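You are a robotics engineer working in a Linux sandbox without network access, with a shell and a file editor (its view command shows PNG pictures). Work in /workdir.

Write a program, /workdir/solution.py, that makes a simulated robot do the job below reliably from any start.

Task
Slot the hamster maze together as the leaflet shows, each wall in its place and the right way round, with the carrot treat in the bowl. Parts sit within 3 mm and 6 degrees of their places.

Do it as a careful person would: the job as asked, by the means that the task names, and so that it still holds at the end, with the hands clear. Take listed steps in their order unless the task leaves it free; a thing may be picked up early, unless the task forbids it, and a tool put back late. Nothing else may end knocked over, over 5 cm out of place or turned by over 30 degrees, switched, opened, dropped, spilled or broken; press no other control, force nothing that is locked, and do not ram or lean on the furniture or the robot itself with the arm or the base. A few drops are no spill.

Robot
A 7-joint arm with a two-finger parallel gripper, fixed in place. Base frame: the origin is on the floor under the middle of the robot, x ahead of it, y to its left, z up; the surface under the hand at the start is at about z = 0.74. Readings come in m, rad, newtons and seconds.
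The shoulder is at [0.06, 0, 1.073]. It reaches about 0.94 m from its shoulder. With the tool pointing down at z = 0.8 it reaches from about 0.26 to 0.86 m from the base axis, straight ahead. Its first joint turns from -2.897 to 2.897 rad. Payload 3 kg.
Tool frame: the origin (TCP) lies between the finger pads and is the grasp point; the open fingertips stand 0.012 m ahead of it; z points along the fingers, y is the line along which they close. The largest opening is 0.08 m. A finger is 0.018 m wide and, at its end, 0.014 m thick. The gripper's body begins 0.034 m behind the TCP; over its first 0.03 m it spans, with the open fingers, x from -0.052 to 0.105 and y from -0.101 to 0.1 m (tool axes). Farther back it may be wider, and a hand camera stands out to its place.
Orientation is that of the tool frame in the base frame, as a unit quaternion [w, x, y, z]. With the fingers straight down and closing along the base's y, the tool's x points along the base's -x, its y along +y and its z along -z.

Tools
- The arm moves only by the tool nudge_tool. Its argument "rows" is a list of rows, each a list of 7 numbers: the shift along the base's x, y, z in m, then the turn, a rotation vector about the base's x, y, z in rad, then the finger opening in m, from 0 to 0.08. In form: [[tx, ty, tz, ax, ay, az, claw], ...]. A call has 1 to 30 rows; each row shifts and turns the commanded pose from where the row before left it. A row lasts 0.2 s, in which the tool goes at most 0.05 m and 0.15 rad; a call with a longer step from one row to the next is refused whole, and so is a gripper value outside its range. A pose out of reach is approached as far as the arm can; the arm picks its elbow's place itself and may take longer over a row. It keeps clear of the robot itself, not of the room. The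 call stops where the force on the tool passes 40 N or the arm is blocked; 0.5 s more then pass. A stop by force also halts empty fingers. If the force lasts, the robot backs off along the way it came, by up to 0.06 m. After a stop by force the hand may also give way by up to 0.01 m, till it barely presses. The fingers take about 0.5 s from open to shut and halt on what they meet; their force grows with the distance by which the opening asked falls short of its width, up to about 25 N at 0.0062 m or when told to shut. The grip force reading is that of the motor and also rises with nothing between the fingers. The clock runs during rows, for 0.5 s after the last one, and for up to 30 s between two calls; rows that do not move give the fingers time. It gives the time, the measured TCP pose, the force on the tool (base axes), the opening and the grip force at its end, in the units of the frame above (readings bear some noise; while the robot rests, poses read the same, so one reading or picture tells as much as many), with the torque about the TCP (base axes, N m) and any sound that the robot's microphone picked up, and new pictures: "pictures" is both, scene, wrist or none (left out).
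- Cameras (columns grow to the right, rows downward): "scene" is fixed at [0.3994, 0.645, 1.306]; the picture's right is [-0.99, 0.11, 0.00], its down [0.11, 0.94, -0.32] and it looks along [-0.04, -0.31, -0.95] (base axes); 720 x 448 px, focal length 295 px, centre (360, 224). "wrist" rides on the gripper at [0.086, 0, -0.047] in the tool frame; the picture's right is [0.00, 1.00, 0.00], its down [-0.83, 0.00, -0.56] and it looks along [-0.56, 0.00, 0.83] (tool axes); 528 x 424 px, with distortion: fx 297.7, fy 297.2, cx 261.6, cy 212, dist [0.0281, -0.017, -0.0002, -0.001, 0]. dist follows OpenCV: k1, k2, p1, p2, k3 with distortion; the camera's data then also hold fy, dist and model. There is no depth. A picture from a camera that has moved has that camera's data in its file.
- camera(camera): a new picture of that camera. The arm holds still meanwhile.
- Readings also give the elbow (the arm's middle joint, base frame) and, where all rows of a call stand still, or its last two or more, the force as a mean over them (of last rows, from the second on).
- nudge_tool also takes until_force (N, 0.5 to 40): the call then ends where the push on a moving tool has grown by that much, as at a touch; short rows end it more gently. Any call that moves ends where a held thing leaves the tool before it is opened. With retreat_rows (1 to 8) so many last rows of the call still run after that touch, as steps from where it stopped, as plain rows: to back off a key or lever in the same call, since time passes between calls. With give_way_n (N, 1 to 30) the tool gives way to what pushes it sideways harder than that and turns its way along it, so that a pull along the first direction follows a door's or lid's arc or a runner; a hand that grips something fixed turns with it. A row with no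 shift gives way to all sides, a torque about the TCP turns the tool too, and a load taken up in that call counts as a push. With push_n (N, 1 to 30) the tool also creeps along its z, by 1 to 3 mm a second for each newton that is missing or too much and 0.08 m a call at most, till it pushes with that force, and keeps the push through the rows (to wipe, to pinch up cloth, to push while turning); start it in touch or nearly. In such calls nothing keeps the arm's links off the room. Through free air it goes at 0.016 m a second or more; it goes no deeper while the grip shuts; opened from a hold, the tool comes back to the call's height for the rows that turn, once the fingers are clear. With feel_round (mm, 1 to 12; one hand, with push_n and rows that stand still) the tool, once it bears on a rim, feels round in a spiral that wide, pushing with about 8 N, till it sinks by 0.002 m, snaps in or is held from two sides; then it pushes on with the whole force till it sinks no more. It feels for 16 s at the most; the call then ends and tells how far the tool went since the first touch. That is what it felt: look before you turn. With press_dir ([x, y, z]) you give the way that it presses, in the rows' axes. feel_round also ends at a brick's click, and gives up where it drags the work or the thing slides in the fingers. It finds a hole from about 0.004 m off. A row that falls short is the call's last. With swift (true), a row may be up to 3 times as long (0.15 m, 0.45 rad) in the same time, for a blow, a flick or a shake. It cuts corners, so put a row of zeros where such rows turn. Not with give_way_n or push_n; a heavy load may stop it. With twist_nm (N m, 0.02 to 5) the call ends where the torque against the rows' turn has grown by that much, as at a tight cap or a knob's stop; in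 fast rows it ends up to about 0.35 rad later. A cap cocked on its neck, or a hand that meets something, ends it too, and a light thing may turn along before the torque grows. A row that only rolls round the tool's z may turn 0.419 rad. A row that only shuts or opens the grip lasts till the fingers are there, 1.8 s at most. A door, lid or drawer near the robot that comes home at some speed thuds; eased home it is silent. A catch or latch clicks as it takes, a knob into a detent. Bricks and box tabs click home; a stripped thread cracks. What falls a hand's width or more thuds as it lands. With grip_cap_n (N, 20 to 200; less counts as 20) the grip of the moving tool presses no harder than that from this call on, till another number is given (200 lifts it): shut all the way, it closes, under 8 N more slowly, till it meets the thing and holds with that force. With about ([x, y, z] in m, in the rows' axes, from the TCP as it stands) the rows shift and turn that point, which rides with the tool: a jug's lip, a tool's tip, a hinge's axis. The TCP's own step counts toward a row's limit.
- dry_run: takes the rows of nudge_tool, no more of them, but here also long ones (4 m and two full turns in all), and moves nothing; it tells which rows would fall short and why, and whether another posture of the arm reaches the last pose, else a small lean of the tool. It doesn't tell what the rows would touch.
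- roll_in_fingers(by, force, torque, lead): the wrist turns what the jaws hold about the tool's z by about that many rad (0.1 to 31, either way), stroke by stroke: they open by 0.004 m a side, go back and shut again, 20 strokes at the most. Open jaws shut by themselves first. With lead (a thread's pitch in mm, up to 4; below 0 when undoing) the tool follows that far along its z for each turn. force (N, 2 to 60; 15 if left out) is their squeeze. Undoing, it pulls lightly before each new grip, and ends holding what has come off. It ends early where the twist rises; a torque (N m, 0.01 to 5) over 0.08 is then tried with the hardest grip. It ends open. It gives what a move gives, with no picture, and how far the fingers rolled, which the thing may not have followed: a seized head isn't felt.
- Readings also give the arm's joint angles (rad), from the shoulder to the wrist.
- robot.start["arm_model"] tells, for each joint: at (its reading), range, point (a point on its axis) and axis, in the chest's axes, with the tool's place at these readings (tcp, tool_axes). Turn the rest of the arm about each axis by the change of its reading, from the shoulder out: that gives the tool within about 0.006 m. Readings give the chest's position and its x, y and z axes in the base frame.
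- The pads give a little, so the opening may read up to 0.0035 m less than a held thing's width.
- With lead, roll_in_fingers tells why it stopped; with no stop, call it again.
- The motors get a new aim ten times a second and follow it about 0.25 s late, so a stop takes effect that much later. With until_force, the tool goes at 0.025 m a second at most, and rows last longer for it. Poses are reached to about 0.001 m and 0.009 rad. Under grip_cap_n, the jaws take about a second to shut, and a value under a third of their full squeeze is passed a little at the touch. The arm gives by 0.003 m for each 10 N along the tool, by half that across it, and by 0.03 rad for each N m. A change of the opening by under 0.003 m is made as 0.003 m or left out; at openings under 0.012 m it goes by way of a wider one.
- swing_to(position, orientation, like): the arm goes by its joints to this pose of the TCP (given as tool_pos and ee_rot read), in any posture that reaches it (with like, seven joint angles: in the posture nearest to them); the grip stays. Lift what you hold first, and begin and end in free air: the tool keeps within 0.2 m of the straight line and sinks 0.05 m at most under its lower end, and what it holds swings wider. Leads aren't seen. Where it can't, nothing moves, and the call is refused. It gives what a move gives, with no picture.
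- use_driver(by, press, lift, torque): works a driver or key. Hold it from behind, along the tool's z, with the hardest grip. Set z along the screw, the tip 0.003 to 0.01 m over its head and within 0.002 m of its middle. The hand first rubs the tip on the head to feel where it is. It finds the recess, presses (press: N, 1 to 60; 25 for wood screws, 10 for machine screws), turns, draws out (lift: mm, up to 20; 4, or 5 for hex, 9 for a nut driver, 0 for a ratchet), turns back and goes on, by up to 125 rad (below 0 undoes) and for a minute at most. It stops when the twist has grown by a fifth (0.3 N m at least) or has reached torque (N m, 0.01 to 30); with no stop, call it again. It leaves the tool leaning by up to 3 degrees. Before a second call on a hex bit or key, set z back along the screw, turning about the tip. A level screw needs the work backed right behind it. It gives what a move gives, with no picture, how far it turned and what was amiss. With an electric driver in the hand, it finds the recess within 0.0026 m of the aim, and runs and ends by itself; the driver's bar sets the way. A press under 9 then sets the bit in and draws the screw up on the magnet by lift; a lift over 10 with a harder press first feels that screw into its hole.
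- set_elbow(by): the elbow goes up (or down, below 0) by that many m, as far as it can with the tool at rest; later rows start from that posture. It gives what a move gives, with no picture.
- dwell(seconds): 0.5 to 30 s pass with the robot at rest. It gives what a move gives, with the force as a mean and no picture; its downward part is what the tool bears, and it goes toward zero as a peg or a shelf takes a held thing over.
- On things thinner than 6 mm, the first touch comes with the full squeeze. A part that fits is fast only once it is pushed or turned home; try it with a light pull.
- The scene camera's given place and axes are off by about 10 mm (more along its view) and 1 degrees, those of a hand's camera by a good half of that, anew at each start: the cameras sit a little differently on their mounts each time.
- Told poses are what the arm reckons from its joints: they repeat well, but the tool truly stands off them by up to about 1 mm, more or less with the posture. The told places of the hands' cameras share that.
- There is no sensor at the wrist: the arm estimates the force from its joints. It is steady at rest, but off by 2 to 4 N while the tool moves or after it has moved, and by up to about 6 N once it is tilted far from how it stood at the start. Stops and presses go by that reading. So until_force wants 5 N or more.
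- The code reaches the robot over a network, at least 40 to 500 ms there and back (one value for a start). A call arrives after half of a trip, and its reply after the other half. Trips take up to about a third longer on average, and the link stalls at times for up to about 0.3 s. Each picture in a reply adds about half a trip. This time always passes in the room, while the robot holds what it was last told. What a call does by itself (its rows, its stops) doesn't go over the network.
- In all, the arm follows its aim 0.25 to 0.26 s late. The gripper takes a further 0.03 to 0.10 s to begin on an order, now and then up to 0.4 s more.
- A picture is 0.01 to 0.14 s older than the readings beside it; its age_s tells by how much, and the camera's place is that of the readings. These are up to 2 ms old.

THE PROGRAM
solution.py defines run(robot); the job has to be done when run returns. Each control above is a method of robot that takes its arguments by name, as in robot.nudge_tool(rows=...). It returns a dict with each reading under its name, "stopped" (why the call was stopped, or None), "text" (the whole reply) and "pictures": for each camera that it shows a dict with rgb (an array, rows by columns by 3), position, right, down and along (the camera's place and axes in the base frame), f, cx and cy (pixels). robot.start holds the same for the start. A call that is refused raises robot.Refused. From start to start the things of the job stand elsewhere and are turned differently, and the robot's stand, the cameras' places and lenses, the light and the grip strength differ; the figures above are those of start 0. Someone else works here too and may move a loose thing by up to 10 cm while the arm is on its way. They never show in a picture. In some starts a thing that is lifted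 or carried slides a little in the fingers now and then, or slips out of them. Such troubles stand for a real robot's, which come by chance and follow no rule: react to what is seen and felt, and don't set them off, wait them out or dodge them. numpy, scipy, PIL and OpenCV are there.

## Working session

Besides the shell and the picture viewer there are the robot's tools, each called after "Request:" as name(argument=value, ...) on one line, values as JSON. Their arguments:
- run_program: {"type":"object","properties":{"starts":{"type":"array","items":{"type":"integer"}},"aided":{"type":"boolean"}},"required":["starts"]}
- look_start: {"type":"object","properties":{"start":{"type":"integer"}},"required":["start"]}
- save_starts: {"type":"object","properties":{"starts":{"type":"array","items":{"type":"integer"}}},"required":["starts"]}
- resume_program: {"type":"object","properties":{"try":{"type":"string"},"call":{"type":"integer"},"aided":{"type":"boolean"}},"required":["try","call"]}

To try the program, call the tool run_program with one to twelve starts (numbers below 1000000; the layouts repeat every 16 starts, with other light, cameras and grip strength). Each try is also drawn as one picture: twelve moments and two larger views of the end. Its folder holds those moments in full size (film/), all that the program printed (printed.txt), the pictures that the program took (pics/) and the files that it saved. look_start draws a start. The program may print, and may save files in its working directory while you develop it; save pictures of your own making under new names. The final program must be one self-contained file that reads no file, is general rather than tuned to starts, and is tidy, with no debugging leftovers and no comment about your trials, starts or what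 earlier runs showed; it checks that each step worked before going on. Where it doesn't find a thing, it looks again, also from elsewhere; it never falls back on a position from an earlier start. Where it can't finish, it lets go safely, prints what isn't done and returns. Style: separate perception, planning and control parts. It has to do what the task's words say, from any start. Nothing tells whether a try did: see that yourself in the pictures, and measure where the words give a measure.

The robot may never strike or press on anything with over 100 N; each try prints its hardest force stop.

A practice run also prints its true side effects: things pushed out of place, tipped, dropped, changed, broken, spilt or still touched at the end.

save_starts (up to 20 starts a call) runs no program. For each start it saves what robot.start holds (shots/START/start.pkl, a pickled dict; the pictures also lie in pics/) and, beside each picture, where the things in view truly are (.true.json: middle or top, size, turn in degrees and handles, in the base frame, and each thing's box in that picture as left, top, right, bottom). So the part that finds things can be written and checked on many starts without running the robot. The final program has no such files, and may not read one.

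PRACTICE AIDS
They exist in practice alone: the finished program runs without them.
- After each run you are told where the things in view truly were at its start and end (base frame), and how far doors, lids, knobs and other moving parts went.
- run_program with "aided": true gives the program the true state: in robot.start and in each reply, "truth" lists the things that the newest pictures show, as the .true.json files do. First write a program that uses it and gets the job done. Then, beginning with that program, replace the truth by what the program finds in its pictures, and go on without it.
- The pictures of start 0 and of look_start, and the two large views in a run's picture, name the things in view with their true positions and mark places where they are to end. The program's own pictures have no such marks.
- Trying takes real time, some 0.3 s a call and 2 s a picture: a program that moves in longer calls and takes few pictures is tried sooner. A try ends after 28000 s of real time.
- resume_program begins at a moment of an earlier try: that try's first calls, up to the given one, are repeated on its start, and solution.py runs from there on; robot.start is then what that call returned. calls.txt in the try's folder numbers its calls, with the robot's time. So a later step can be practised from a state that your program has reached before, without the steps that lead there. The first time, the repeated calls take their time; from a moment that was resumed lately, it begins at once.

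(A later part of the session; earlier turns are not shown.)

```bash
cd /workdir && cat src/40_parts.py
```

```text
def hues(rgb):
    """The logarithms of red to green and of blue to green."""
    logs = np.log(np.maximum(rgb, 0) + 4)
    return np.stack([logs[..., 0] - logs[..., 1], logs[..., 2] - logs[..., 1]], axis=-1)


def colour_mask(part, rgb):
    """The pixels that have the colour of a bowl, a carrot or a post's head."""
    rgb = cv2.GaussianBlur(rgb, (0, 0), 1.1)
    red, blue = np.moveaxis(hues(rgb), -1, 0)
    if isinstance(part, Bowl):
        return ndimage.binary_fill_holes((blue - red > 0.33) & (blue > 0.06))
    if isinstance(part, Carrot):
        wood = np.median(rgb[(red > 0) & (red < 0.4) & (np.abs(blue + 0.45) < 0.25)], axis=0)
        glossy = (red > hues(wood)[0] + 0.22) & (blue < -0.7 * red) & (blue > -1.6) & (rgb[..., 0] > 0.6 * wood[0])
        return glossy | (red > 0.6) & (blue < -0.65)
    return (red > 0.9) & (blue > -0.7) if part.colour == "red" else (red < -0.35) & (blue < -0.25)


def ground_spots(part, view):
    """Middles of the coloured patches that may be the bowl or the carrot, the likeliest first."""
    height, area = (BOWL_HEIGHT, 0.001) if isinstance(part, Bowl) else (CARROT_SIDE, 0.0003)
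    mask = colour_mask(part, view.picture.rgb)
    if not mask.any():
        return []
    ground = view.picture.on_level(view.eye, np.argwhere(mask)[:, ::-1], BOARD_Z + height / 2)
    mask[mask] = ~hidden([Box(box.frame, box.half + 0.003) for box in view.blockers], view.eye, ground)
    labels, count = ndimage.label(ndimage.binary_opening(mask, iterations=2))
    found = []
    for label in range(1, count + 1):
        hull = cv2.convexHull(np.argwhere(labels == label)[:, ::-1].astype(np.int32))
        pixels = np.argwhere(cv2.fillConvexPoly(np.zeros(mask.shape, np.uint8), hull, 1))[:, ::-1]
        point = view.picture.on_level(view.eye, pixels.mean(axis=0), BOARD_Z + height / 2)[0]
        point = view.picture.on_level(view.eye, pixels.mean(axis=0), ground_level(point) + height / 2)[0]
        depth = apply(inverse(view.eye), point)[2]
        misfit = abs(np.log(len(pixels) * depth ** 2 / view.picture.focal.prod() / area))
        if misfit < 1.3 and on_table(point):
            found.append((misfit, point))
    return [point for _, point in sorted(found, key=lambda item: item[0])]


def head_spots(post, alike, view, other):
    """Points at which both views show a patch of the colour of a post's head, not counting the walls that look `alike`."""
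    def roundness(view):
        mask = colour_mask(post, view.picture.rgb)
        if mask.any():
            mask[mask] = ~hidden(alike, view.eye, view.picture.on_level(view.eye, np.argwhere(mask)[:, ::-1], TABLE_Z))
        return cv2.GaussianBlur(np.float32(mask), (0, 0), 4) - cv2.GaussianBlur(np.float32(mask), (0, 0), 12)

    first, second, found = roundness(view), roundness(other), []
    for row, column in np.argwhere((first == ndimage.maximum_filter(first, 11)) & (first > 0.15)):
        line = np.linspace(*(view.picture.on_level(view.eye, (column, row), z)[0] for z in (TABLE_Z, 0.13)), 150)
        free = view.shows(line) & other.shows(line) & (distance_from(view.blockers, line) > 0.002)
        votes = sample(second, other.picture.project(other.eye, line)[None])[0] * free
        if votes.max() > 0.15 and on_table(line[np.argmax(votes)]):
            found.append((-votes.max() - first[row, column], line[np.argmax(votes)]))
    return [point for _, point in sorted(found, key=lambda item: item[0])]


@dataclass
class Cue:
    """Edges to look for in an image of a view. `outline` gives them for a camera place in the part's frame."""
    view: View
    image: np.ndarray
    outline: Callable
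    contrast: float


def fit_pose(cues, starts, spread, pivot, reaches=(5, 3, 2)):
    """Fits a part's pose to its edges. From each start it may shift and turn about the pivot by about `spread`.

    Returns the best pose and the share of its edges that were found.
    """
    def frame_of(p):
        return start @ pose(p[:3] + pivot, p[3:6]) @ pose(np.negative(pivot))

    def misses(p):
        back = inverse(frame_of(p))
        return np.concatenate([e.misses(back @ cue.view.eye) for e, cue in zip(edges, cues)])

    results = []
    for start in starts:
        fit = np.zeros(6)
        for reach in reaches:
            frame = frame_of(fit)
            edges = [cue.view.edges(cue.image, frame, cue.outline(apply(inverse(frame), cue.view.eye[:3, 3])),
                                    reach, cue.contrast) for cue in cues]
            fit = robust_fit(misses, fit, np.maximum(spread, 1e-7), max(0.25 * reach, 0.5))
        good = np.sum(np.exp(-0.5 * (misses(fit) / 0.7) ** 2))
        results.append((frame_of(fit), good / max(sum(e.sought for e in edges), 20)))
    return max(results, key=lambda result: result[1])


def likeliest(cues, frames, shifts, count):
    """Of all the frames, each moved by all the shifts, those whose outlines lie best on the pictures' edges."""
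    scores = np.zeros((len(frames), len(shifts)))
    for cue in cues:
        picture, eye = cue.view.picture, cue.view.eye
        slopes = [cv2.Sobel(cv2.GaussianBlur(cue.image, (0, 0), 1.3), -1, *way) / 8 for way in ((1, 0), (0, 1))]
        for row, frame in zip(scores, frames):
            outline = cue.outline(apply(inverse(frame), eye[:3, 3])).moved(frame)
            outline = outline.only(cue.view.shows(outline.points))
            if len(outline.points):
                pixels = picture.project(eye, outline.points + shifts[:, None])
                slope = sum(np.atleast_3d(sample(image, pixels)) * normal[:, None]
                            for image, normal in zip(slopes, outline.normals(picture, eye).T))
                slope = slope[..., 0] if cue.image.ndim == 2 else np.linalg.norm(slope, axis=2)
                row += np.tanh(slope / (2 * cue.contrast)).sum(axis=1)
    found = []
    for _ in range(count):
        k, j = np.unravel_index(np.argmax(scores), scores.shape)
        scores[k, np.linalg.norm(shifts - shifts[j], axis=1) < 0.005] = -np.inf
        found.append(shifted(frames[k], shifts[j]))
    return found


def grid(*axes):
    return np.stack(np.meshgrid(*axes, indexing="ij"), axis=-1).reshape(-1, len(axes))


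AROUND = grid(np.arange(-14, 15, 2), np.arange(-14, 15, 2), (-4, 0, 4)) * MM


def round_sides(eye, low, high, count):
    """The two lines that bound a round piece, from a (radius, z) to a higher one, as seen from a point."""
    (r0, z0), (r1, z1) = low, high
    facing = unit(eye * (1, 1, 0))
    cos = np.clip((r0 + (r1 - r0) * (eye[2] - z0) / (z1 - z0)) / np.linalg.norm(eye[:2]), -0.9, 0.9)
    outs = [cos * facing + way * np.sqrt(1 - cos ** 2) * np.cross(EZ, facing) for way in (-1, 1)]
    return Outline.join([Outline.line(r0 * out + z0 * EZ, r1 * out + z1 * EZ, -out, count) for out in outs])


def round_end(eye, radius, z, inward, count):
    """The arc that bounds the end of a round piece as seen from a point; the piece lies `inward` along z of it."""
    ring = Outline.circle((0, 0, z), radius, 3 * count, -1)
    return ring.only(ring.toward @ unit(eye * (1, 1, 0)) * np.sign((eye[2] - z) * inward) < -0.5)


def bowl_cues(view):
    def rim(eye):
        if eye[2] < BOWL_HEIGHT:
            return round_end(eye, BOWL_RADIUS, BOWL_HEIGHT, -1, 14)
        top = (0, 0, BOWL_HEIGHT)
        return Outline.join([Outline.circle(top, BOWL_BORE, 40), Outline.circle(top, BOWL_RADIUS, 40, -1)])

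    def body(eye):
        return Outline.join([round_end(eye, BOWL_FOOT, 0.0008, 1, 16),
                             round_sides(eye, (BOWL_FOOT, 0.002), (BOWL_FOOT, 0.010), 6),
                             round_sides(eye, (BOWL_RADIUS, 0.018), (BOWL_RADIUS, 0.026), 4)])

    return [Cue(view, view.picture.rgb @ np.float32([-0.4, 0, 1]), rim, 2.0), Cue(view, view.picture.rgb, body, 4.0)]


def carrot_cues(view):
    def outline(eye):
        half, parts = CARROT_SIDE / 2, []
        for along, a, b in ((EX, EY, EZ), (EY, EZ, EX), (EZ, EX, EY)):
            for one, other in ((a, b), (a, -b), (-a, b), (-a, -b)):
                if (eye @ one > half) != (eye @ other > half):
                    middle = (one + other) * half
                    parts.append(Outline.line(middle - 0.8 * half * along, middle + 0.8 * half * along, -one - other, 7))
        return Outline.join(parts)

    red, green, _ = cv2.split(view.picture.rgb)
    return [Cue(view, np.clip((red - green) / (red + green + 15), 0.05, 0.4), outline, 0.025)]


def post_cues(view):
    def body(eye):
        neck, shoulder = POST_HEAD_SPAN
        return Outline.join([round_sides(eye, (POST_RADIUS, 0.016), (POST_RADIUS, 0.085), 14),
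                             round_end(eye, POST_HEAD_RADIUS, neck, 1, 10),
                             round_sides(eye, (POST_HEAD_RADIUS, neck + 0.001), (POST_HEAD_RADIUS, shoulder - 0.001), 3),
                             round_sides(eye, (0.0060, shoulder + 0.003), (0.0027, POST_HEIGHT - 0.001), 5),
                             round_end(eye, 0.002, POST_HEIGHT, -1, 6)])

    def tip(eye):
        return Outline.join([round_end(eye, POST_RADIUS, 0.0013, 1, 12),
                             round_sides(eye, (POST_RADIUS, 0.003), (POST_RADIUS, 0.016), 5)])

    return [Cue(view, view.picture.rgb, body, 4.0), Cue(view, view.picture.rgb @ np.float32([1, 0, -1.5]), tip, 2.0)]


def wall_profile(shape):
    """The straight edges of a wall without its doorways, in the wall's middle plane."""
    half, height, (low, high) = shape.half, shape.height, shape.slot_span
    joints = np.r_[-half, shape.slots, half]
    parts = [Outline.line((side * half, 0, 0.003), (side * half, 0, height - 0.003), -side * EX, 10) for side in (-1, 1)]
    parts += [Outline.line((slot + side * 0.0023, 0, low + 0.005), (slot + side * 0.0023, 0, high - 0.005), side * EX, 4)
              for slot in shape.slots for side in (-1, 1)]
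    for left, right in zip(joints[:-1], joints[1:]):
        count = round((right - left) / 0.012)
        parts.append(Outline.line((left + 0.004, 0, height), (right - 0.004, 0, height), -EZ, count))
    return Outline.join(parts)


def wall_cues(view, shape, profile=None):
    profile = profile or wall_profile(shape)

    def outline(eye):
        cut_hidden = np.sign(np.sum((eye - profile.points) * profile.toward, axis=1))
        return Outline(profile.points + np.outer(cut_hidden * np.sign(eye[1]) * THICKNESS / 2, EY),
                       profile.along, profile.toward)

    return [Cue(view, view.picture.rgb, outline, 5.0)]


def cues_of(part, views):
    if isinstance(part, Wall):
        return [cue for view in views for cue in wall_cues(view, part.shape)]
    return [cue for view in views for cue in {Bowl: bowl_cues, Carrot: carrot_cues, Post: post_cues}[type(part)](view)]


def locate_bowl(bowl, views, middle):
    """The bowl near a point. It may stand askew, as over the board's edge, or lie on its side."""
    def best(leans):
        starts = likeliest(cues, [pose(middle, lean) @ pose(-bowl.middle) for lean in leans], AROUND, 8)
        return fit_pose(cues, starts, (0.005, 0.005, 0.004, 0.2, 0.2, 0), bowl.middle)

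    cues, ways = cues_of(bowl, views), Outline.circle(np.zeros(3), 1, 24).points
    frame, share = best([0 * EX, *25 * DEG * ways[::3]])
    if share < 0.55:
        frame, share = max((frame, share), best([np.pi * EX, *90 * DEG * ways]), key=lambda result: result[1])
    level = ground_level(frame[:3, 3])
    if tilt(frame) < 8 * DEG and abs(frame[2, 3] - level) < 0.004:
        rim = apply(frame, (0, 0, BOWL_HEIGHT))
        return fit_pose(cues, [pose((*rim[:2], level))], (0.003, 0.003, 0.0002, 0, 0, 0), bowl.middle, (3, 2))
    return axis_frame(frame[:3, 3], frame[:3, 2]), share


def locate_carrot(carrot, views, middle):
    """The carrot near a point: flat on the ground, unless it fits much better askew."""
    cues, turns = cues_of(carrot, views), np.outer((0, 22, 45, 67), EZ) * DEG
    starts = likeliest(cues, [pose(middle, turn) for turn in turns], AROUND, 4)
    free = fit_pose(cues, starts, (0.004, 0.004, 0.004, 0.2, 0.2, 0.4), carrot.middle)
    middle = np.r_[free[0][:2, 3], ground_level(free[0][:3, 3]) + CARROT_SIDE / 2]
    flat = fit_pose(cues, [pose(middle, turn) for turn in turns], (0.004, 0.004, 0.0005, 0, 0, 0.4), carrot.middle)
    return flat if flat[1] > 0.75 * free[1] else free


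def locate_post(post, views, head):
    """A post whose head is near a point. It may stand, lean or lie; its shaft shows as a bar that leads off the head."""
    ways = np.vstack([Outline.circle(np.sin(rise) * EZ, np.cos(rise), int(180 * np.cos(rise)) + 1).points
                      for rise in np.arange(-90, 21, 2) * DEG])
    shafts = head + ways[:, None] * np.linspace(0.018, 0.1, 21)[:, None]
    room = distance_from(views[0].blockers + fixed_boxes(), shafts)
    rests = (room[:, :-4].min(axis=1) > 0) & (room[:, 8:].min(axis=1) < 0.01) & (shafts[:, -1, 2] > TABLE_Z - 0.004)
    ways, shafts = ways[rests], shafts[rests]
    if not rests.any():
        return pose(head), 0.0
    scores = np.zeros(len(ways))
    for view in views:
        image = cv2.GaussianBlur(np.log(view.picture.rgb + 10), (0, 0), 1.5)
        aside = 1.8 * POST_RADIUS * unit(np.cross(ways[:, None], shafts - view.eye[:3, 3]))
        left, middle, right = (sample(image, view.picture.project(view.eye, shafts + k * aside)) for k in (-1, 0, 1))
        contrast = np.minimum(np.linalg.norm(middle - left, axis=2), np.linalg.norm(middle - right, axis=2))
        woody = np.exp(-0.5 * np.sum(((middle[..., ::2] - middle[..., 1:2] - SHAFT_HUE) / (0.25, 0.45)) ** 2, axis=2))
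        scores += np.sum(np.where(view.shows(shafts), np.tanh(contrast / 0.3) * woody, 0.4), axis=1)
    starts, pivot = [], POST_HEAD_Z * EZ
    for _ in range(8):
        way = ways[np.argmax(scores)]
        scores[ways @ way > np.cos(5 * DEG)] = 0
        starts.append(axis_frame(head, -way) @ pose(-pivot))
    frame, share = fit_pose(cues_of(post, views), starts, (0.004, 0.004, 0.004, 0.05, 0.05, 0), pivot, (6, 3, 2))
    return axis_frame(frame[:3, 3], frame[:3, 2]), share


def confirm(part, views, frame):
    """A part at a pose where it was left. A post may also lean, and a bowl may have stuck a little above it."""
    cues = cues_of(part, views)
    if isinstance(part, Wall):
        return fit_pose(cues, [frame], (0.001, 0.0005, 0.0003, 0.02, 0.002, 0.002), np.zeros(3), (2, 2))
    step, rises, play = (0.5, [0], 0.0005) if isinstance(part, Post) else (1, range(0, 14, 2), 0.003)
    leaning = [frame @ pose(rotvec=lean * step * DEG) for lean in grid(*[np.arange(-4 / step, 4.1 / step)] * 2, [0])]
    starts = [frame] + likeliest(cues, leaning, np.outer(rises, MM * EZ), 4)
    return fit_pose(cues, starts, (play, play, play, 0.03, 0.03, 0), np.zeros(3))


def carrot_in_bowl(carrot, view, bowl):
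    """Whether enough orange shows in the mouth of the bowl."""
    mouth = np.vstack([Outline.circle(BOWL_HEIGHT * EZ, radius, count).points
                       for radius, count in ((0.003, 6), (0.007, 14), (0.011, 22))])
    pixels = view.picture.project(view.eye, apply(bowl, mouth))
    return sample(colour_mask(carrot, view.picture.rgb).astype(np.float32), pixels[None]).mean() > 0.1


def face_points(frame, eye, xs, zs):
    """Points on the face of a wall that is turned to the camera."""
    side = np.sign(apply(inverse(frame), eye[:3, 3])[1]) * (THICKNESS / 2 + 1e-4)
    return apply(frame, np.stack(np.meshgrid(xs, side, zs), axis=-1).reshape(-1, 3))


def wall_colour(view, shape, frame):
    xs = np.add.outer(shape.bays, (-0.015, -0.005, 0.005, 0.015)).ravel()
    points = face_points(frame, view.eye, xs, shape.height - np.array([0.008, 0.013]))
    return hues(np.median(view.colours(points), axis=0))


def right_way_round(wall, view, frame):
    """The wall's pose, or that pose turned end for end, whichever puts its doorways where they show."""
    shape, marks = wall.shape, []
    for bay in shape.bays:
        z = shape.door_height - np.array([0.005, 0.008, 0.011])
        door, card = (np.log(np.maximum(view.colours(face_points(frame, view.eye, bay + np.array(xs), z)), 0) + 4)
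                      for xs in ((-0.006, 0.0, 0.006), (-0.024, 0.024)))
        change = np.median(door, axis=0) - np.median(card, axis=0)
        marks.append(np.linalg.norm(change - 0.7 * change.mean()))
    turned_round = np.dot(marks, wall.doors[::-1]) > np.dot(marks, wall.doors) + 0.15
    return frame @ pose(rotvec=np.pi * EZ) if turned_round else frame


def place_in_slot(views, shape, slot):
    """Finds how far along its slot a racked wall stands, by its ends and slits."""
    profile = wall_profile(shape)
    profile = profile.only((profile.along[:, 2] > 0.5) & (profile.points[:, 2] > RAIL_Z - BOARD_Z))
    starts = [slot @ pose(shift * MM * EX) for shift in range(-36, 37, 6)]
    found, share = fit_pose([cue for view in views for cue in wall_cues(view, shape, profile)], starts,
                            (0.005, 0.0003, 0, 0.01, 0, 0), np.zeros(3), (4, 2))
    return slot @ pose((inverse(slot) @ found)[0, 3] * EX), share


def new_paint(wall, view, before):
    """For each pixel, how much it looks like a wall's paint and unlike the same place in an earlier view (0 to 1).

    Where a brown or white wall stood then, a change tells little, as wood and paper look much the same.
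    """
    now, then = (cv2.GaussianBlur(each.picture.rgb, (0, 0), 1.2) for each in (view, before))
    ground = view.picture.on_level(view.eye, view.picture.pixels, 0.0).reshape(now.shape)
    change = np.log(now + 10) - np.log(np.maximum(sample(then, before.picture.project(before.eye, ground)), 0) + 10)
    change -= np.median(change, axis=(0, 1))
    change = np.tanh((np.linalg.norm(change - 0.7 * change.mean(axis=2, keepdims=True), axis=2) / 0.08) ** 2)
    if wall.colour in ("brown", "white"):
        change[hidden([wall_box(wall.shape, wall.rest, 0.004)], view.eye, ground)] = 0.35
    paint = np.array(PAINTS[wall.colour])
    misfit = np.min([np.linalg.norm(hues(now) - gloss * paint, axis=2) for gloss in (0.55, 0.8, 1.1)], axis=0)
    return change * np.exp(-(misfit / (0.2 + 0.15 * np.linalg.norm(paint))) ** 4)


def search_wall(wall, views, before):
    """The rough pose of a wall that has come to a new place since two earlier views.

    Poses are drawn at random, and again and again around those whose card covers the new paint best.
    """
    shape, random = wall.shape, np.random.default_rng(0)
    points = grid(np.linspace(-1, 1, 29) * (shape.half + 0.005), [0], np.linspace(-0.005, shape.height + 0.005, 7))
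    doorway = np.any(np.abs(points[:, :1] - np.array(shape.bays)[wall.doors]) < DOOR_HALF, axis=1) & (points[:, 2] < shape.door_height)
    card = (wall_box(shape, np.eye(4)).distance(points) < 0) & ~doorway
    paints, depths = [new_paint(wall, *pair) for pair in zip(views, before)], [view.depths() for view in views]

    def scores(middles, turns):
        places = middles[:, None] + np.einsum("nij,mj->nmi", turns.as_matrix(), points - wall.middle)
        total = -np.sum(card & (places[..., 2] < TABLE_Z), axis=1)
        for view, paint, depth in zip(views, paints, depths):
            column, row = np.moveaxis(np.int32(np.clip(view.picture.project(view.eye, places) + 0.5, 0, view.picture.size - 1)), -1, 0)
            seen = np.linalg.norm(places - view.eye[:3, 3], axis=2) < depth[row, column] + 0.004
            total = total + np.sum(np.where(card, seen * (paint[row, column] - 0.3), -0.7 * paint[row, column]), axis=1)
        return total

    patches = cv2.GaussianBlur(paints[0], (0, 0), 6).ravel() ** 4
    pixels = views[0].picture.pixels.reshape(-1, 2)[random.choice(len(patches), 12000, p=patches / patches.sum())]
    middles = views[0].picture.on_level(views[0].eye, pixels, random.uniform(TABLE_Z, 0.08, (len(pixels), 1)))
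    turns = Rotation.from_euler("xz", random.uniform(-np.pi, np.pi, (len(pixels), 2)))
    for spread in 0.7 ** np.arange(9):
        best = np.argsort(-scores(middles, turns))[:int(20 + 280 * spread)]
        middles, turns = middles[np.resize(best, 4000)], turns[np.resize(best, 4000)]
        noise = spread * random.normal(size=(4000, 6)) * (np.arange(4000) >= len(best))[:, None]
        middles, turns = middles + 0.012 * noise[:, :3], turns * Rotation.from_rotvec(noise[:, 3:] * (0.3, 0.08, 0.08))
    return pose(middles[0], turns[0].as_rotvec()) @ pose(-wall.middle)


def locate_wall(wall, views, rough):
    """A wall near a rough pose, whichever way up and round it is."""
    shape = wall.shape
    feet = np.sort(np.r_[-shape.half, shape.half, np.add.outer(np.array(shape.bays)[wall.doors], (-DOOR_HALF, DOOR_HALF)).ravel()])
    lines = [Outline.line((left + 0.003, 0, 0), (right - 0.003, 0, 0), EZ, round((right - left) / 0.014))
             for left, right in feet.reshape(-1, 2)]
    lines += [Outline.line((x, 0, 0.003), (x, 0, shape.door_height - 0.02), (-1) ** (k + 1) * EX, 3) for k, x in enumerate(feet[1:-1])]
    lines += [Outline.line((bay - 0.005, 0, shape.door_height), (bay + 0.005, 0, shape.door_height), EZ, 3)
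              for bay in np.array(shape.bays)[wall.doors]]
    cues = [cue for view in views for cue in wall_cues(view, shape, Outline.join([wall_profile(shape)] + lines))]
    turns = [Rotation.from_euler("xz", turn, degrees=True).as_rotvec()
             for turn in product(np.add.outer((0, 180), range(-24, 25, 6)).ravel(), (0, 180))]
    frames = [rough @ pose(wall.middle, turn) @ pose(-wall.middle) for turn in turns]
    starts = likeliest(cues, frames, grid(*[np.arange(-6, 7, 3)] * 2, np.arange(-9, 10, 3)) * MM, 8)
    return fit_pose(cues, starts, (0.005, 0.005, 0.005, 0.1, 0.03, 0.03), wall.middle)


def clamped(part, frame):
    """A part's pose in the tool frame as the closing jaws leave it: in their middle, with its y across them."""
    up = unit(frame[:3, 2] * (1, 0, 1))
    across = EY * (np.sign(frame[1, 1]) if isinstance(part, Wall) else 1)
    result = pose(frame[:3, 3] * (1, 0, 1))
    result[:3, :3] = np.array([np.cross(across, up), across, up]).T
    return result


def as_held(part, frame, hold):
    """A part's pose, turned about its own z as `clamped` will turn it for this hold."""
    return frame @ hold @ clamped(part, inverse(hold))


class Held:
    """A part in the fingers. `in_hand` is its pose in the tool frame."""

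    def __init__(self, part, tool):
        self.part = part
        self.in_hand = self.gripped = clamped(part, inverse(tool) @ part.frame)
        self.pivot = inverse(self.gripped)[:3, 3]

    def slid(self, along, up, turn):
        return self.gripped @ pose(self.pivot + (along, 0, up), turn * EY) @ pose(-self.pivot)

    def measure(self, view):
        """Brings `in_hand` up to date. Returns False if the part has moved too far to be followed."""
        return True


class HeldRound(Held):
    """Follows a bowl or a post in the fingers by its edges."""

    def measure(self, view):
        def fit(starts, spread):
            return fit_pose(cues, [view.tool @ start for start in starts], spread, self.pivot)

        cues = cues_of(self.part, [view])
        turns = np.arange(-9, 10, 3) if isinstance(self.part, Post) else (-8, 0, 8)
        frame, share = fit([self.gripped], (0.0007, 0.0003, 0.0007, 0.01, 0.01, 0))
        if share < 0.75:
            moved = fit([self.in_hand] + [self.slid(0, up * MM, turn * DEG) for up in range(-15, 4, 3) for turn in turns],
                        (0.0015, 0.0003, 0.0015, 0.01, 0.03, 0))
            if moved[1] > share + 0.1:
                frame, share = moved
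        if share > 0.3:
            self.in_hand = inverse(view.tool) @ frame
        self.share = share
        return True


class HeldWall(Held):
    """Follows a wall in the fingers by the pattern of its corrugated top edge, which the camera sees from close by."""

    def __init__(self, part, view):
        super().__init__(part, view.tool)
        shape = part.shape
        self.camera = inverse(view.tool) @ view.eye
        xs = np.arange(-shape.half + 0.003, shape.half - 0.003, 0.0004)
        self.strip = np.stack(np.meshgrid(xs, np.array([-1.1, 0, 1.1]) * MM, shape.height), axis=-1)[:, :, 0]
        pixels = view.picture.project(self.camera, apply(self.gripped, self.strip))
        keep = view.picture.contains(pixels[1], 6) & (np.abs(xs - self.pivot[0]) > 0.014)
        if shape is LONG:
            keep &= np.min(np.abs(xs[:, None] - shape.slots), axis=1) > 0.006
        self.strip = self.strip[:, keep]
        self.slide = np.zeros(3)
        self.pattern = self.read(view.picture, self.slide[None])[0][0]

    def read(self, picture, slides):
        """The top edge's pattern for each slide (along, up, turn), and where it lies in the picture."""
        x, y, z = np.moveaxis(self.strip - self.pivot, -1, 0)
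        along, up, turn = slides.T[..., None, None]
        cos, sin = np.cos(turn), np.sin(turn)
        points = np.stack(np.broadcast_arrays(along + cos * x + sin * z, y, up - sin * x + cos * z), axis=-1)
        pixels = picture.project(self.camera, apply(self.gripped, points + self.pivot))
        grey = np.log(cv2.GaussianBlur(picture.rgb.sum(axis=2), (0, 0), 1.0) + 20)
        values = sample(grey, pixels.reshape(len(slides), -1, 2)).reshape(pixels.shape[:-1])
        return values - ndimage.gaussian_filter1d(values, 12, axis=2), picture.contains(pixels)

    def likeness(self, picture, slides):
        values, inside = self.read(picture, slides)
        a, b = values * inside, self.pattern * inside
        match = np.sum(a * b, axis=(1, 2)) / np.sqrt(np.sum(a * a, axis=(1, 2)) * np.sum(b * b, axis=(1, 2)) + 1e-9)
        return match * np.minimum(inside.mean(axis=(1, 2)) + 0.25, 1)

    def measure(self, view):
        def best(slides):
            likeness = self.likeness(view.picture, slides)
            score = likeness - np.minimum(0.03 * np.linalg.norm(slides[:, :2], axis=1) / MM, 0.06)
            return slides[np.argmax(score)], likeness[np.argmax(score)]

        slide, likeness = best(np.vstack([grid([0], [0], np.arange(-6, 6, 0.1) * DEG), self.slide]))
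        for scale in (0.4, 0.3, 0.3, 0.2, 0.1, 0.05):
            slide, likeness = best(slide + scale * grid(*[np.arange(-2, 3)] * 3) * (MM, MM, DEG))
        self.share = likeness
        if likeness < 0.75 or np.abs(slide[:2]).max() > 0.002:
            return False
        self.slide, self.in_hand = slide, self.slid(*slide)
        return True


def follow(part, view):
    """Begins to follow a part that has just been gripped, as far as the camera can see it.

    A post that is gripped by its neck needs no following, as its head keeps it from sliding.
    """
    held = Held(part, view.tool)
    by_neck = isinstance(part, Post) and view.picture.gap < POST_RADIUS + POST_HEAD_RADIUS
    if by_neck or isinstance(part, Carrot) or not in_sight(part, inverse(held.in_hand)):
        return held
    return HeldWall(part, view) if isinstance(part, Wall) else HeldRound(part, view.tool)


def in_sight(part, hold):
    """Whether the camera has a good view of a wall's top edge or a post's shaft, when the part is held like this."""
    if isinstance(part, Wall):
        return abs(hold[2, 0]) < 5 * DEG and hold[0, 3] * hold[0, 0] < 0.062
    return not isinstance(part, Post) or hold[2, 0] < 5 * DEG
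```

```bash
cd /workdir && cat src/10_base.py src/20_kit.py src/60_arm.py
```

```text
"""Slots the hamster maze together as its leaflet shows.

Parts of this file: the kit's geometry, perception, planning, control, and the job itself.
Lengths are in m. Poses are 4 x 4 matrices. The board frame has its origin in the middle of the
maze floor's top face, x along the grooves (toward the bowl's seat), y toward the leaflet, z up.
"""
from dataclasses import dataclass
from itertools import islice, pairwise, product
from typing import Callable

import cv2
import numpy as np
from scipy import ndimage
from scipy.optimize import least_squares, linear_sum_assignment
from scipy.spatial.transform import Rotation

MM = 0.001
DEG = np.pi / 180
EX, EY, EZ = np.eye(3)


class Trouble(Exception):
    """A step did not work."""


def pose(position=(0, 0, 0), rotvec=(0, 0, 0)):
    result = np.eye(4)
    result[:3, :3] = cv2.Rodrigues(np.asarray(rotvec, float))[0]
    result[:3, 3] = position
    return result


def inverse(frame):
    result = np.eye(4)
    result[:3, :3] = frame[:3, :3].T
    result[:3, 3] = -frame[:3, :3].T @ frame[:3, 3]
    return result


def apply(frame, points):
    return np.asarray(points, float) @ frame[:3, :3].T + frame[:3, 3]


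def shifted(frame, shift):
    return pose(shift) @ frame


def at_height(frame, z):
    return shifted(frame, EZ * (z - frame[2, 3]))


def turned(frame, rotvec, about):
    return pose(about, rotvec) @ pose(-np.asarray(about)) @ frame


def difference(to, start):
    """The shift and the rotation vector that lead from one pose to another."""
    return to[:3, 3] - start[:3, 3], Rotation.from_matrix(to[:3, :3] @ start[:3, :3].T).as_rotvec()


def unit(vectors):
    return vectors / np.maximum(np.linalg.norm(vectors, axis=-1, keepdims=True), 1e-12)


def axis_frame(origin, axis):
    """A frame with its z along the axis and its x level."""
    level = unit(np.cross(EZ, axis) + 1e-6 * EX)
    frame = pose(origin)
    frame[:3, :3] = np.array([level, np.cross(axis, level), axis]).T
    return frame


@dataclass
class Box:
    frame: np.ndarray
    half: np.ndarray

    @staticmethod
    def between(low, high, frame=np.eye(4)):
        low, high = np.asarray(low, float), np.asarray(high, float)
        return Box(frame @ pose((low + high) / 2), np.abs(high - low) / 2)

    def distance(self, points):
        """Signed distance of the points from the box."""
        over = np.abs(apply(inverse(self.frame), points)) - self.half
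        return np.linalg.norm(np.maximum(over, 0), axis=-1) + np.minimum(over.max(axis=-1), 0)

    def entered(self, eye, points):
        """At what share of its length each sight line from the eye through a point enters the box; infinite if it misses."""
        back = inverse(self.frame)
        eye = apply(back, eye)
        ray = apply(back, points) - eye + 1e-12
        a, b = (-self.half - eye) / ray, (self.half - eye) / ray
        enter, leave = np.minimum(a, b).max(axis=-1), np.maximum(a, b).min(axis=-1)
        return np.where((enter < leave) & (leave > 0), enter, np.inf)


# ----------------------------------------------------------------------------------------------
# The kit and the hand
# ----------------------------------------------------------------------------------------------

TABLE_HEIGHT, TABLE_EDGE_Y = 0.74, -0.24
TABLE_Z, BOARD_Z, SEAT_Z, RAIL_Z = -0.025, -0.016, -0.012, -0.002
FLOOR_HALF = (0.141, 0.121)
BOARD_LOW, BOARD_HIGH = (-0.440, -0.179), (0.400, 0.151)
GROOVE_Y = (-0.079, -0.019, 0.041, 0.101)
GROOVE_HALF = (0.1333, 0.0022)
RAIL_SIDES = (0.0022, 0.0082)
BOWL_SEAT, BOWL_SEAT_RADIUS = (0.090, -0.049), 0.0153
POST_HOLES, POST_HOLE_RADIUS = {"green": (-0.126, -0.109), "red": (0.090, -0.109)}, 0.0042

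MOUNT = np.array([[0, -0.8270, -0.5622, 0.0858],
                  [1, 0, 0, 0],
                  [0, -0.5622, 0.8270, -0.0478],
                  [0, 0, 0, 1]])
FINGERTIP, WIDE_OPEN = 0.012, 0.079


def finger_boxes(tool, gap, margin=0.0):
    """The fingers, which widen from their pads toward the hand."""
    boxes = []
    for side in (-1, 1):
        for outer, half_width, back, front in ((0.015, 0.009, -0.008, FINGERTIP), (0.021, 0.0105, -0.018, -0.008),
                                               (0.028, 0.0105, -0.045, -0.018)):
            boxes.append(Box.between((-half_width - margin, side * (gap / 2 - margin), back - margin),
                                     (half_width + margin, side * (gap / 2 + outer + margin), front + margin), tool))
    return boxes


THICKNESS, DOOR_HALF = 0.004, 0.02
BOWL_RADIUS, BOWL_BORE, BOWL_FOOT, BOWL_HEIGHT = 0.017, 0.0138, 0.015, 0.027
CARROT_SIDE = 0.015
POST_HEIGHT, POST_RADIUS, POST_HEAD_RADIUS, POST_HEAD_SPAN = 0.121, 0.004, 0.008, (0.100, 0.112)
POST_HEAD_Z, POST_NECK_Z = np.mean(POST_HEAD_SPAN), 0.0897

# Each paint as the logarithms of red to green and of blue to green.
PAINTS = {"blue": (-0.74, 0.51), "green": (-0.72, -0.67), "brown": (0.29, -0.66), "yellow": (0.35, -2.1),
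          "white": (0.07, -0.13), "pink": (0.5, 0.02), "red": (1.6, -0.3)}
SHAFT_HUE = (0.4, -0.65)


@dataclass(frozen=True)
class WallShape:
    """A wall's own frame: origin in the middle of its lower edge, x along it, z up."""
    half: float
    height: float
    slots: tuple
    slot_span: tuple
    bays: tuple
    door_height: float
    rail_half: float


LONG = WallShape(0.133, 0.082, (-0.12, -0.06, 0.0, 0.06, 0.12), (0.042, 0.082), (-0.09, -0.03, 0.03, 0.09), 0.050, 0.125)
CROSS = WallShape(0.103, 0.070, (-0.09, -0.03, 0.03, 0.09), (0.0, 0.030), (-0.06, 0.0, 0.06), 0.038, 0.100)
RACKS = {LONG: [pose((-0.303, y, BOARD_Z)) for y in (-0.039, 0.011, 0.061, 0.111)],
         CROSS: [pose((x, 0.016, BOARD_Z), 90 * DEG * EZ) for x in (0.185, 0.230, 0.275, 0.320, 0.365)]}
POST_STANDS = [pose((x, -0.109, BOARD_Z)) for x in (-0.360, -0.300)]


class Part:
    """A loose part. All its poses are in the board frame.

    `home` is where it belongs and `entry` how far it travels down into that place. `frame` is where it was last
    seen, or None while it is lost, and `rest` the place in a rack or stand that it came from. `middle` is a point
    in its own frame. Fingers that hold it are at most about `width` and at least `least_gap` apart.
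    """

    entry = -SEAT_Z

    def __init__(self, name, home):
        self.name, self.home = name, home
        self.frame = self.rest = None


class Bowl(Part):
    width, least_gap, middle = 2 * BOWL_RADIUS, 0.017, EZ * BOWL_HEIGHT / 2

    def boxes(self, frame):
        return [Box.between((-BOWL_FOOT, -BOWL_FOOT, 0), (BOWL_FOOT, BOWL_FOOT, BOWL_HEIGHT),
                            frame @ pose(rotvec=turn * EZ)) for turn in (0, 45 * DEG)]


class Carrot(Part):
    width, least_gap, middle, entry = CARROT_SIDE, 0.0075, np.zeros(3), 0.006

    def boxes(self, frame):
        return [Box(frame, np.full(3, CARROT_SIDE / 2))]


class Post(Part):
    width, least_gap, middle = 2 * POST_HEAD_RADIUS, 0.004, EZ * POST_HEIGHT / 2

    def __init__(self, colour):
        super().__init__(f"{colour} post", pose((*POST_HOLES[colour], SEAT_Z)))
        self.colour = colour

    def boxes(self, frame):
        neck = POST_HEAD_SPAN[0]
        return [Box.between((-r, -r, low), (r, r, high), frame)
                for r, low, high in ((POST_RADIUS, 0, neck), (POST_HEAD_RADIUS, neck, POST_HEIGHT))]


class Wall(Part):
    width, least_gap = THICKNESS, 0.002

    def __init__(self, colour, shape, line, doors=()):
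        """`line` counts the grooves from the posts' side, or the long walls' slots from the left."""
        home = (pose((0, GROOVE_Y[line], SEAT_Z)) if shape is LONG else
                pose((LONG.slots[line], np.mean(GROOVE_Y), 0), 90 * DEG * EZ))
        super().__init__(f"{colour} {'long' if shape is LONG else 'cross'} wall", home)
        self.colour, self.shape, self.middle = colour, shape, EZ * shape.height / 2
        self.entry = -SEAT_Z if shape is LONG else SEAT_Z + LONG.height
        self.doors = np.array([bay in doors for bay in range(len(shape.bays))])
        self.symmetric = np.array_equal(self.doors, self.doors[::-1])

    def boxes(self, frame):
        return [wall_box(self.shape, frame)]


def wall_box(shape, frame, margin=0.0):
    return Box.between((-shape.half - margin, -THICKNESS / 2 - margin, 0),
                       (shape.half + margin, THICKNESS / 2 + margin, shape.height + margin), frame)


def leaflet_parts():
    """The parts in the order of the leaflet's steps 2 to 7."""
    return [Bowl("bowl", pose((*BOWL_SEAT, SEAT_Z))), Carrot("carrot", pose((*BOWL_SEAT, SEAT_Z + BOWL_HEIGHT + 0.002))),
            Wall("blue", LONG, 2, (0, 2)), Wall("brown", LONG, 3),
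            Wall("green", LONG, 0, (0,)), Wall("yellow", LONG, 1, (1, 3)),
            Wall("white", CROSS, 2, (0, 2)), Wall("red", CROSS, 1, (0, 1, 2)), Wall("brown", CROSS, 0),
            Wall("brown", CROSS, 4), Wall("pink", CROSS, 3, (1, 2)),
            Post("red"), Post("green")]


def fixed_boxes():
    """The table, the board, the maze floor, the racks' rails and the posts' stands."""
    boxes = [Box.between((-0.7, TABLE_EDGE_Y, -0.1), (0.7, 0.5, TABLE_Z)),
             Box.between((*BOARD_LOW, -0.1), (*BOARD_HIGH, BOARD_Z)),
             Box.between((-FLOOR_HALF[0], -FLOOR_HALF[1], -0.1), (*FLOOR_HALF, 0))]
    boxes += [Box.between((-shape.rail_half, -RAIL_SIDES[1], 0), (shape.rail_half, RAIL_SIDES[1], RAIL_Z - BOARD_Z), frame)
              for shape, frames in RACKS.items() for frame in frames]
    return boxes + [Box.between((-0.010, -0.010, 0), (0.010, 0.010, RAIL_Z - BOARD_Z), frame) for frame in POST_STANDS]


def ground_level(point):
    if np.all(np.abs(point[:2]) < FLOOR_HALF):
        return 0.0
    return BOARD_Z if np.all((point[:2] > BOARD_LOW) & (point[:2] < BOARD_HIGH)) else TABLE_Z


def on_table(point):
    return abs(point[0]) < 0.6 and TABLE_EDGE_Y - 0.02 < point[1] < 0.25


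def tilt(frame):
    return np.arccos(np.clip(frame[2, 2], -1, 1))


# ----------------------------------------------------------------------------------------------
# Control
# ----------------------------------------------------------------------------------------------

class Arm:
    """Moves the tool. Poses and forces are in `frame`: the base frame at first, later the board's."""

    GIVE = 0.0004

    def __init__(self, robot):
        self.robot, self.reply = robot, robot.start
        self.frame = np.eye(4)
        self.commanded = tool_pose(self.reply)
        self.opening = min(self.reply["finger_gap"], 0.08)

    @property
    def tool(self):
        return inverse(self.frame) @ tool_pose(self.reply)

    @property
    def aim(self):
        return inverse(self.frame) @ self.commanded

    @property
    def force(self):
        return self.frame[:3, :3].T @ self.reply.get("mean force", self.reply["contact_force"])

    @property
    def gap(self):
        return self.reply["finger_gap"]

    @property
    def joints(self):
        return np.array(self.reply["joint angles"])

    def move(self, *poses, pace=0.04, turn=0.14, rest=1, **options):
        """Goes straight through the poses at up to `pace` m a row. Returns why it was stopped, or None."""
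        rows = []
        for target in poses:
            shift, rotvec = difference(self.frame @ target, self.commanded)
            count = max(1, int(np.ceil(max(np.linalg.norm(shift) / pace, np.linalg.norm(rotvec) / turn))))
            shares = np.r_[0.5, np.ones(count - 1), 0.5] / count if count > 1 else [1.0]
            rows += [[*(share * shift), *(share * rotvec), self.opening] for share in shares]
            self.commanded = self.frame @ target
        rows = np.array(rows + [[0] * 6 + [self.opening]] * rest, float)
        for part in np.array_split(rows, -(-len(rows) // 30)):
            self.reply = self.robot.nudge_tool(rows=part.tolist(), **options)
            stopped = self.reply["stopped"] or ("out of reach" if "out of reach" in self.reply["text"] else None)
            if stopped:
                self.commanded = tool_pose(self.reply)
                if "left the tool" in stopped:
                    raise Trouble("it slipped out of the fingers")
                return stopped
        return None

    def lower(self, z, force=6.0, pace=0.005):
        """Goes straight down to a height, or until the tool meets something. Returns whether it met something."""
        return bool(self.move(at_height(self.aim, z), pace=pace, until_force=force))

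    def rub(self, poses, force):
        """Goes through the poses while it presses down with a steady force."""
        self.move(*poses, push_n=force, press_dir=[0, 0, -1], rest=2)
        self.commanded = shifted(tool_pose(self.reply), -force * self.GIVE * EZ)

    def press(self, force):
        self.rub([self.aim] * 8, force)

    def grip(self, opening, **options):
        self.opening = opening
        self.move(rest=1, **options)

    def settle(self):
        """In free air: brings the elbow back up if it has wandered to one side, and the tool to its aim if it has drifted."""
        if abs(self.joints[2]) > 0.7:
            self.reply = self.robot.set_elbow(by=0.2)
        aim, (shift, turn) = self.aim, difference(self.aim, self.tool)
        if np.linalg.norm(shift) > 0.0015 or np.linalg.norm(turn) > 0.7 * DEG:
            self.commanded = tool_pose(self.reply)
            self.move(aim, rest=2)

    def look(self, camera="wrist"):
        return Picture(self.robot.camera(camera=camera)["pictures"][camera], self.gap)
```

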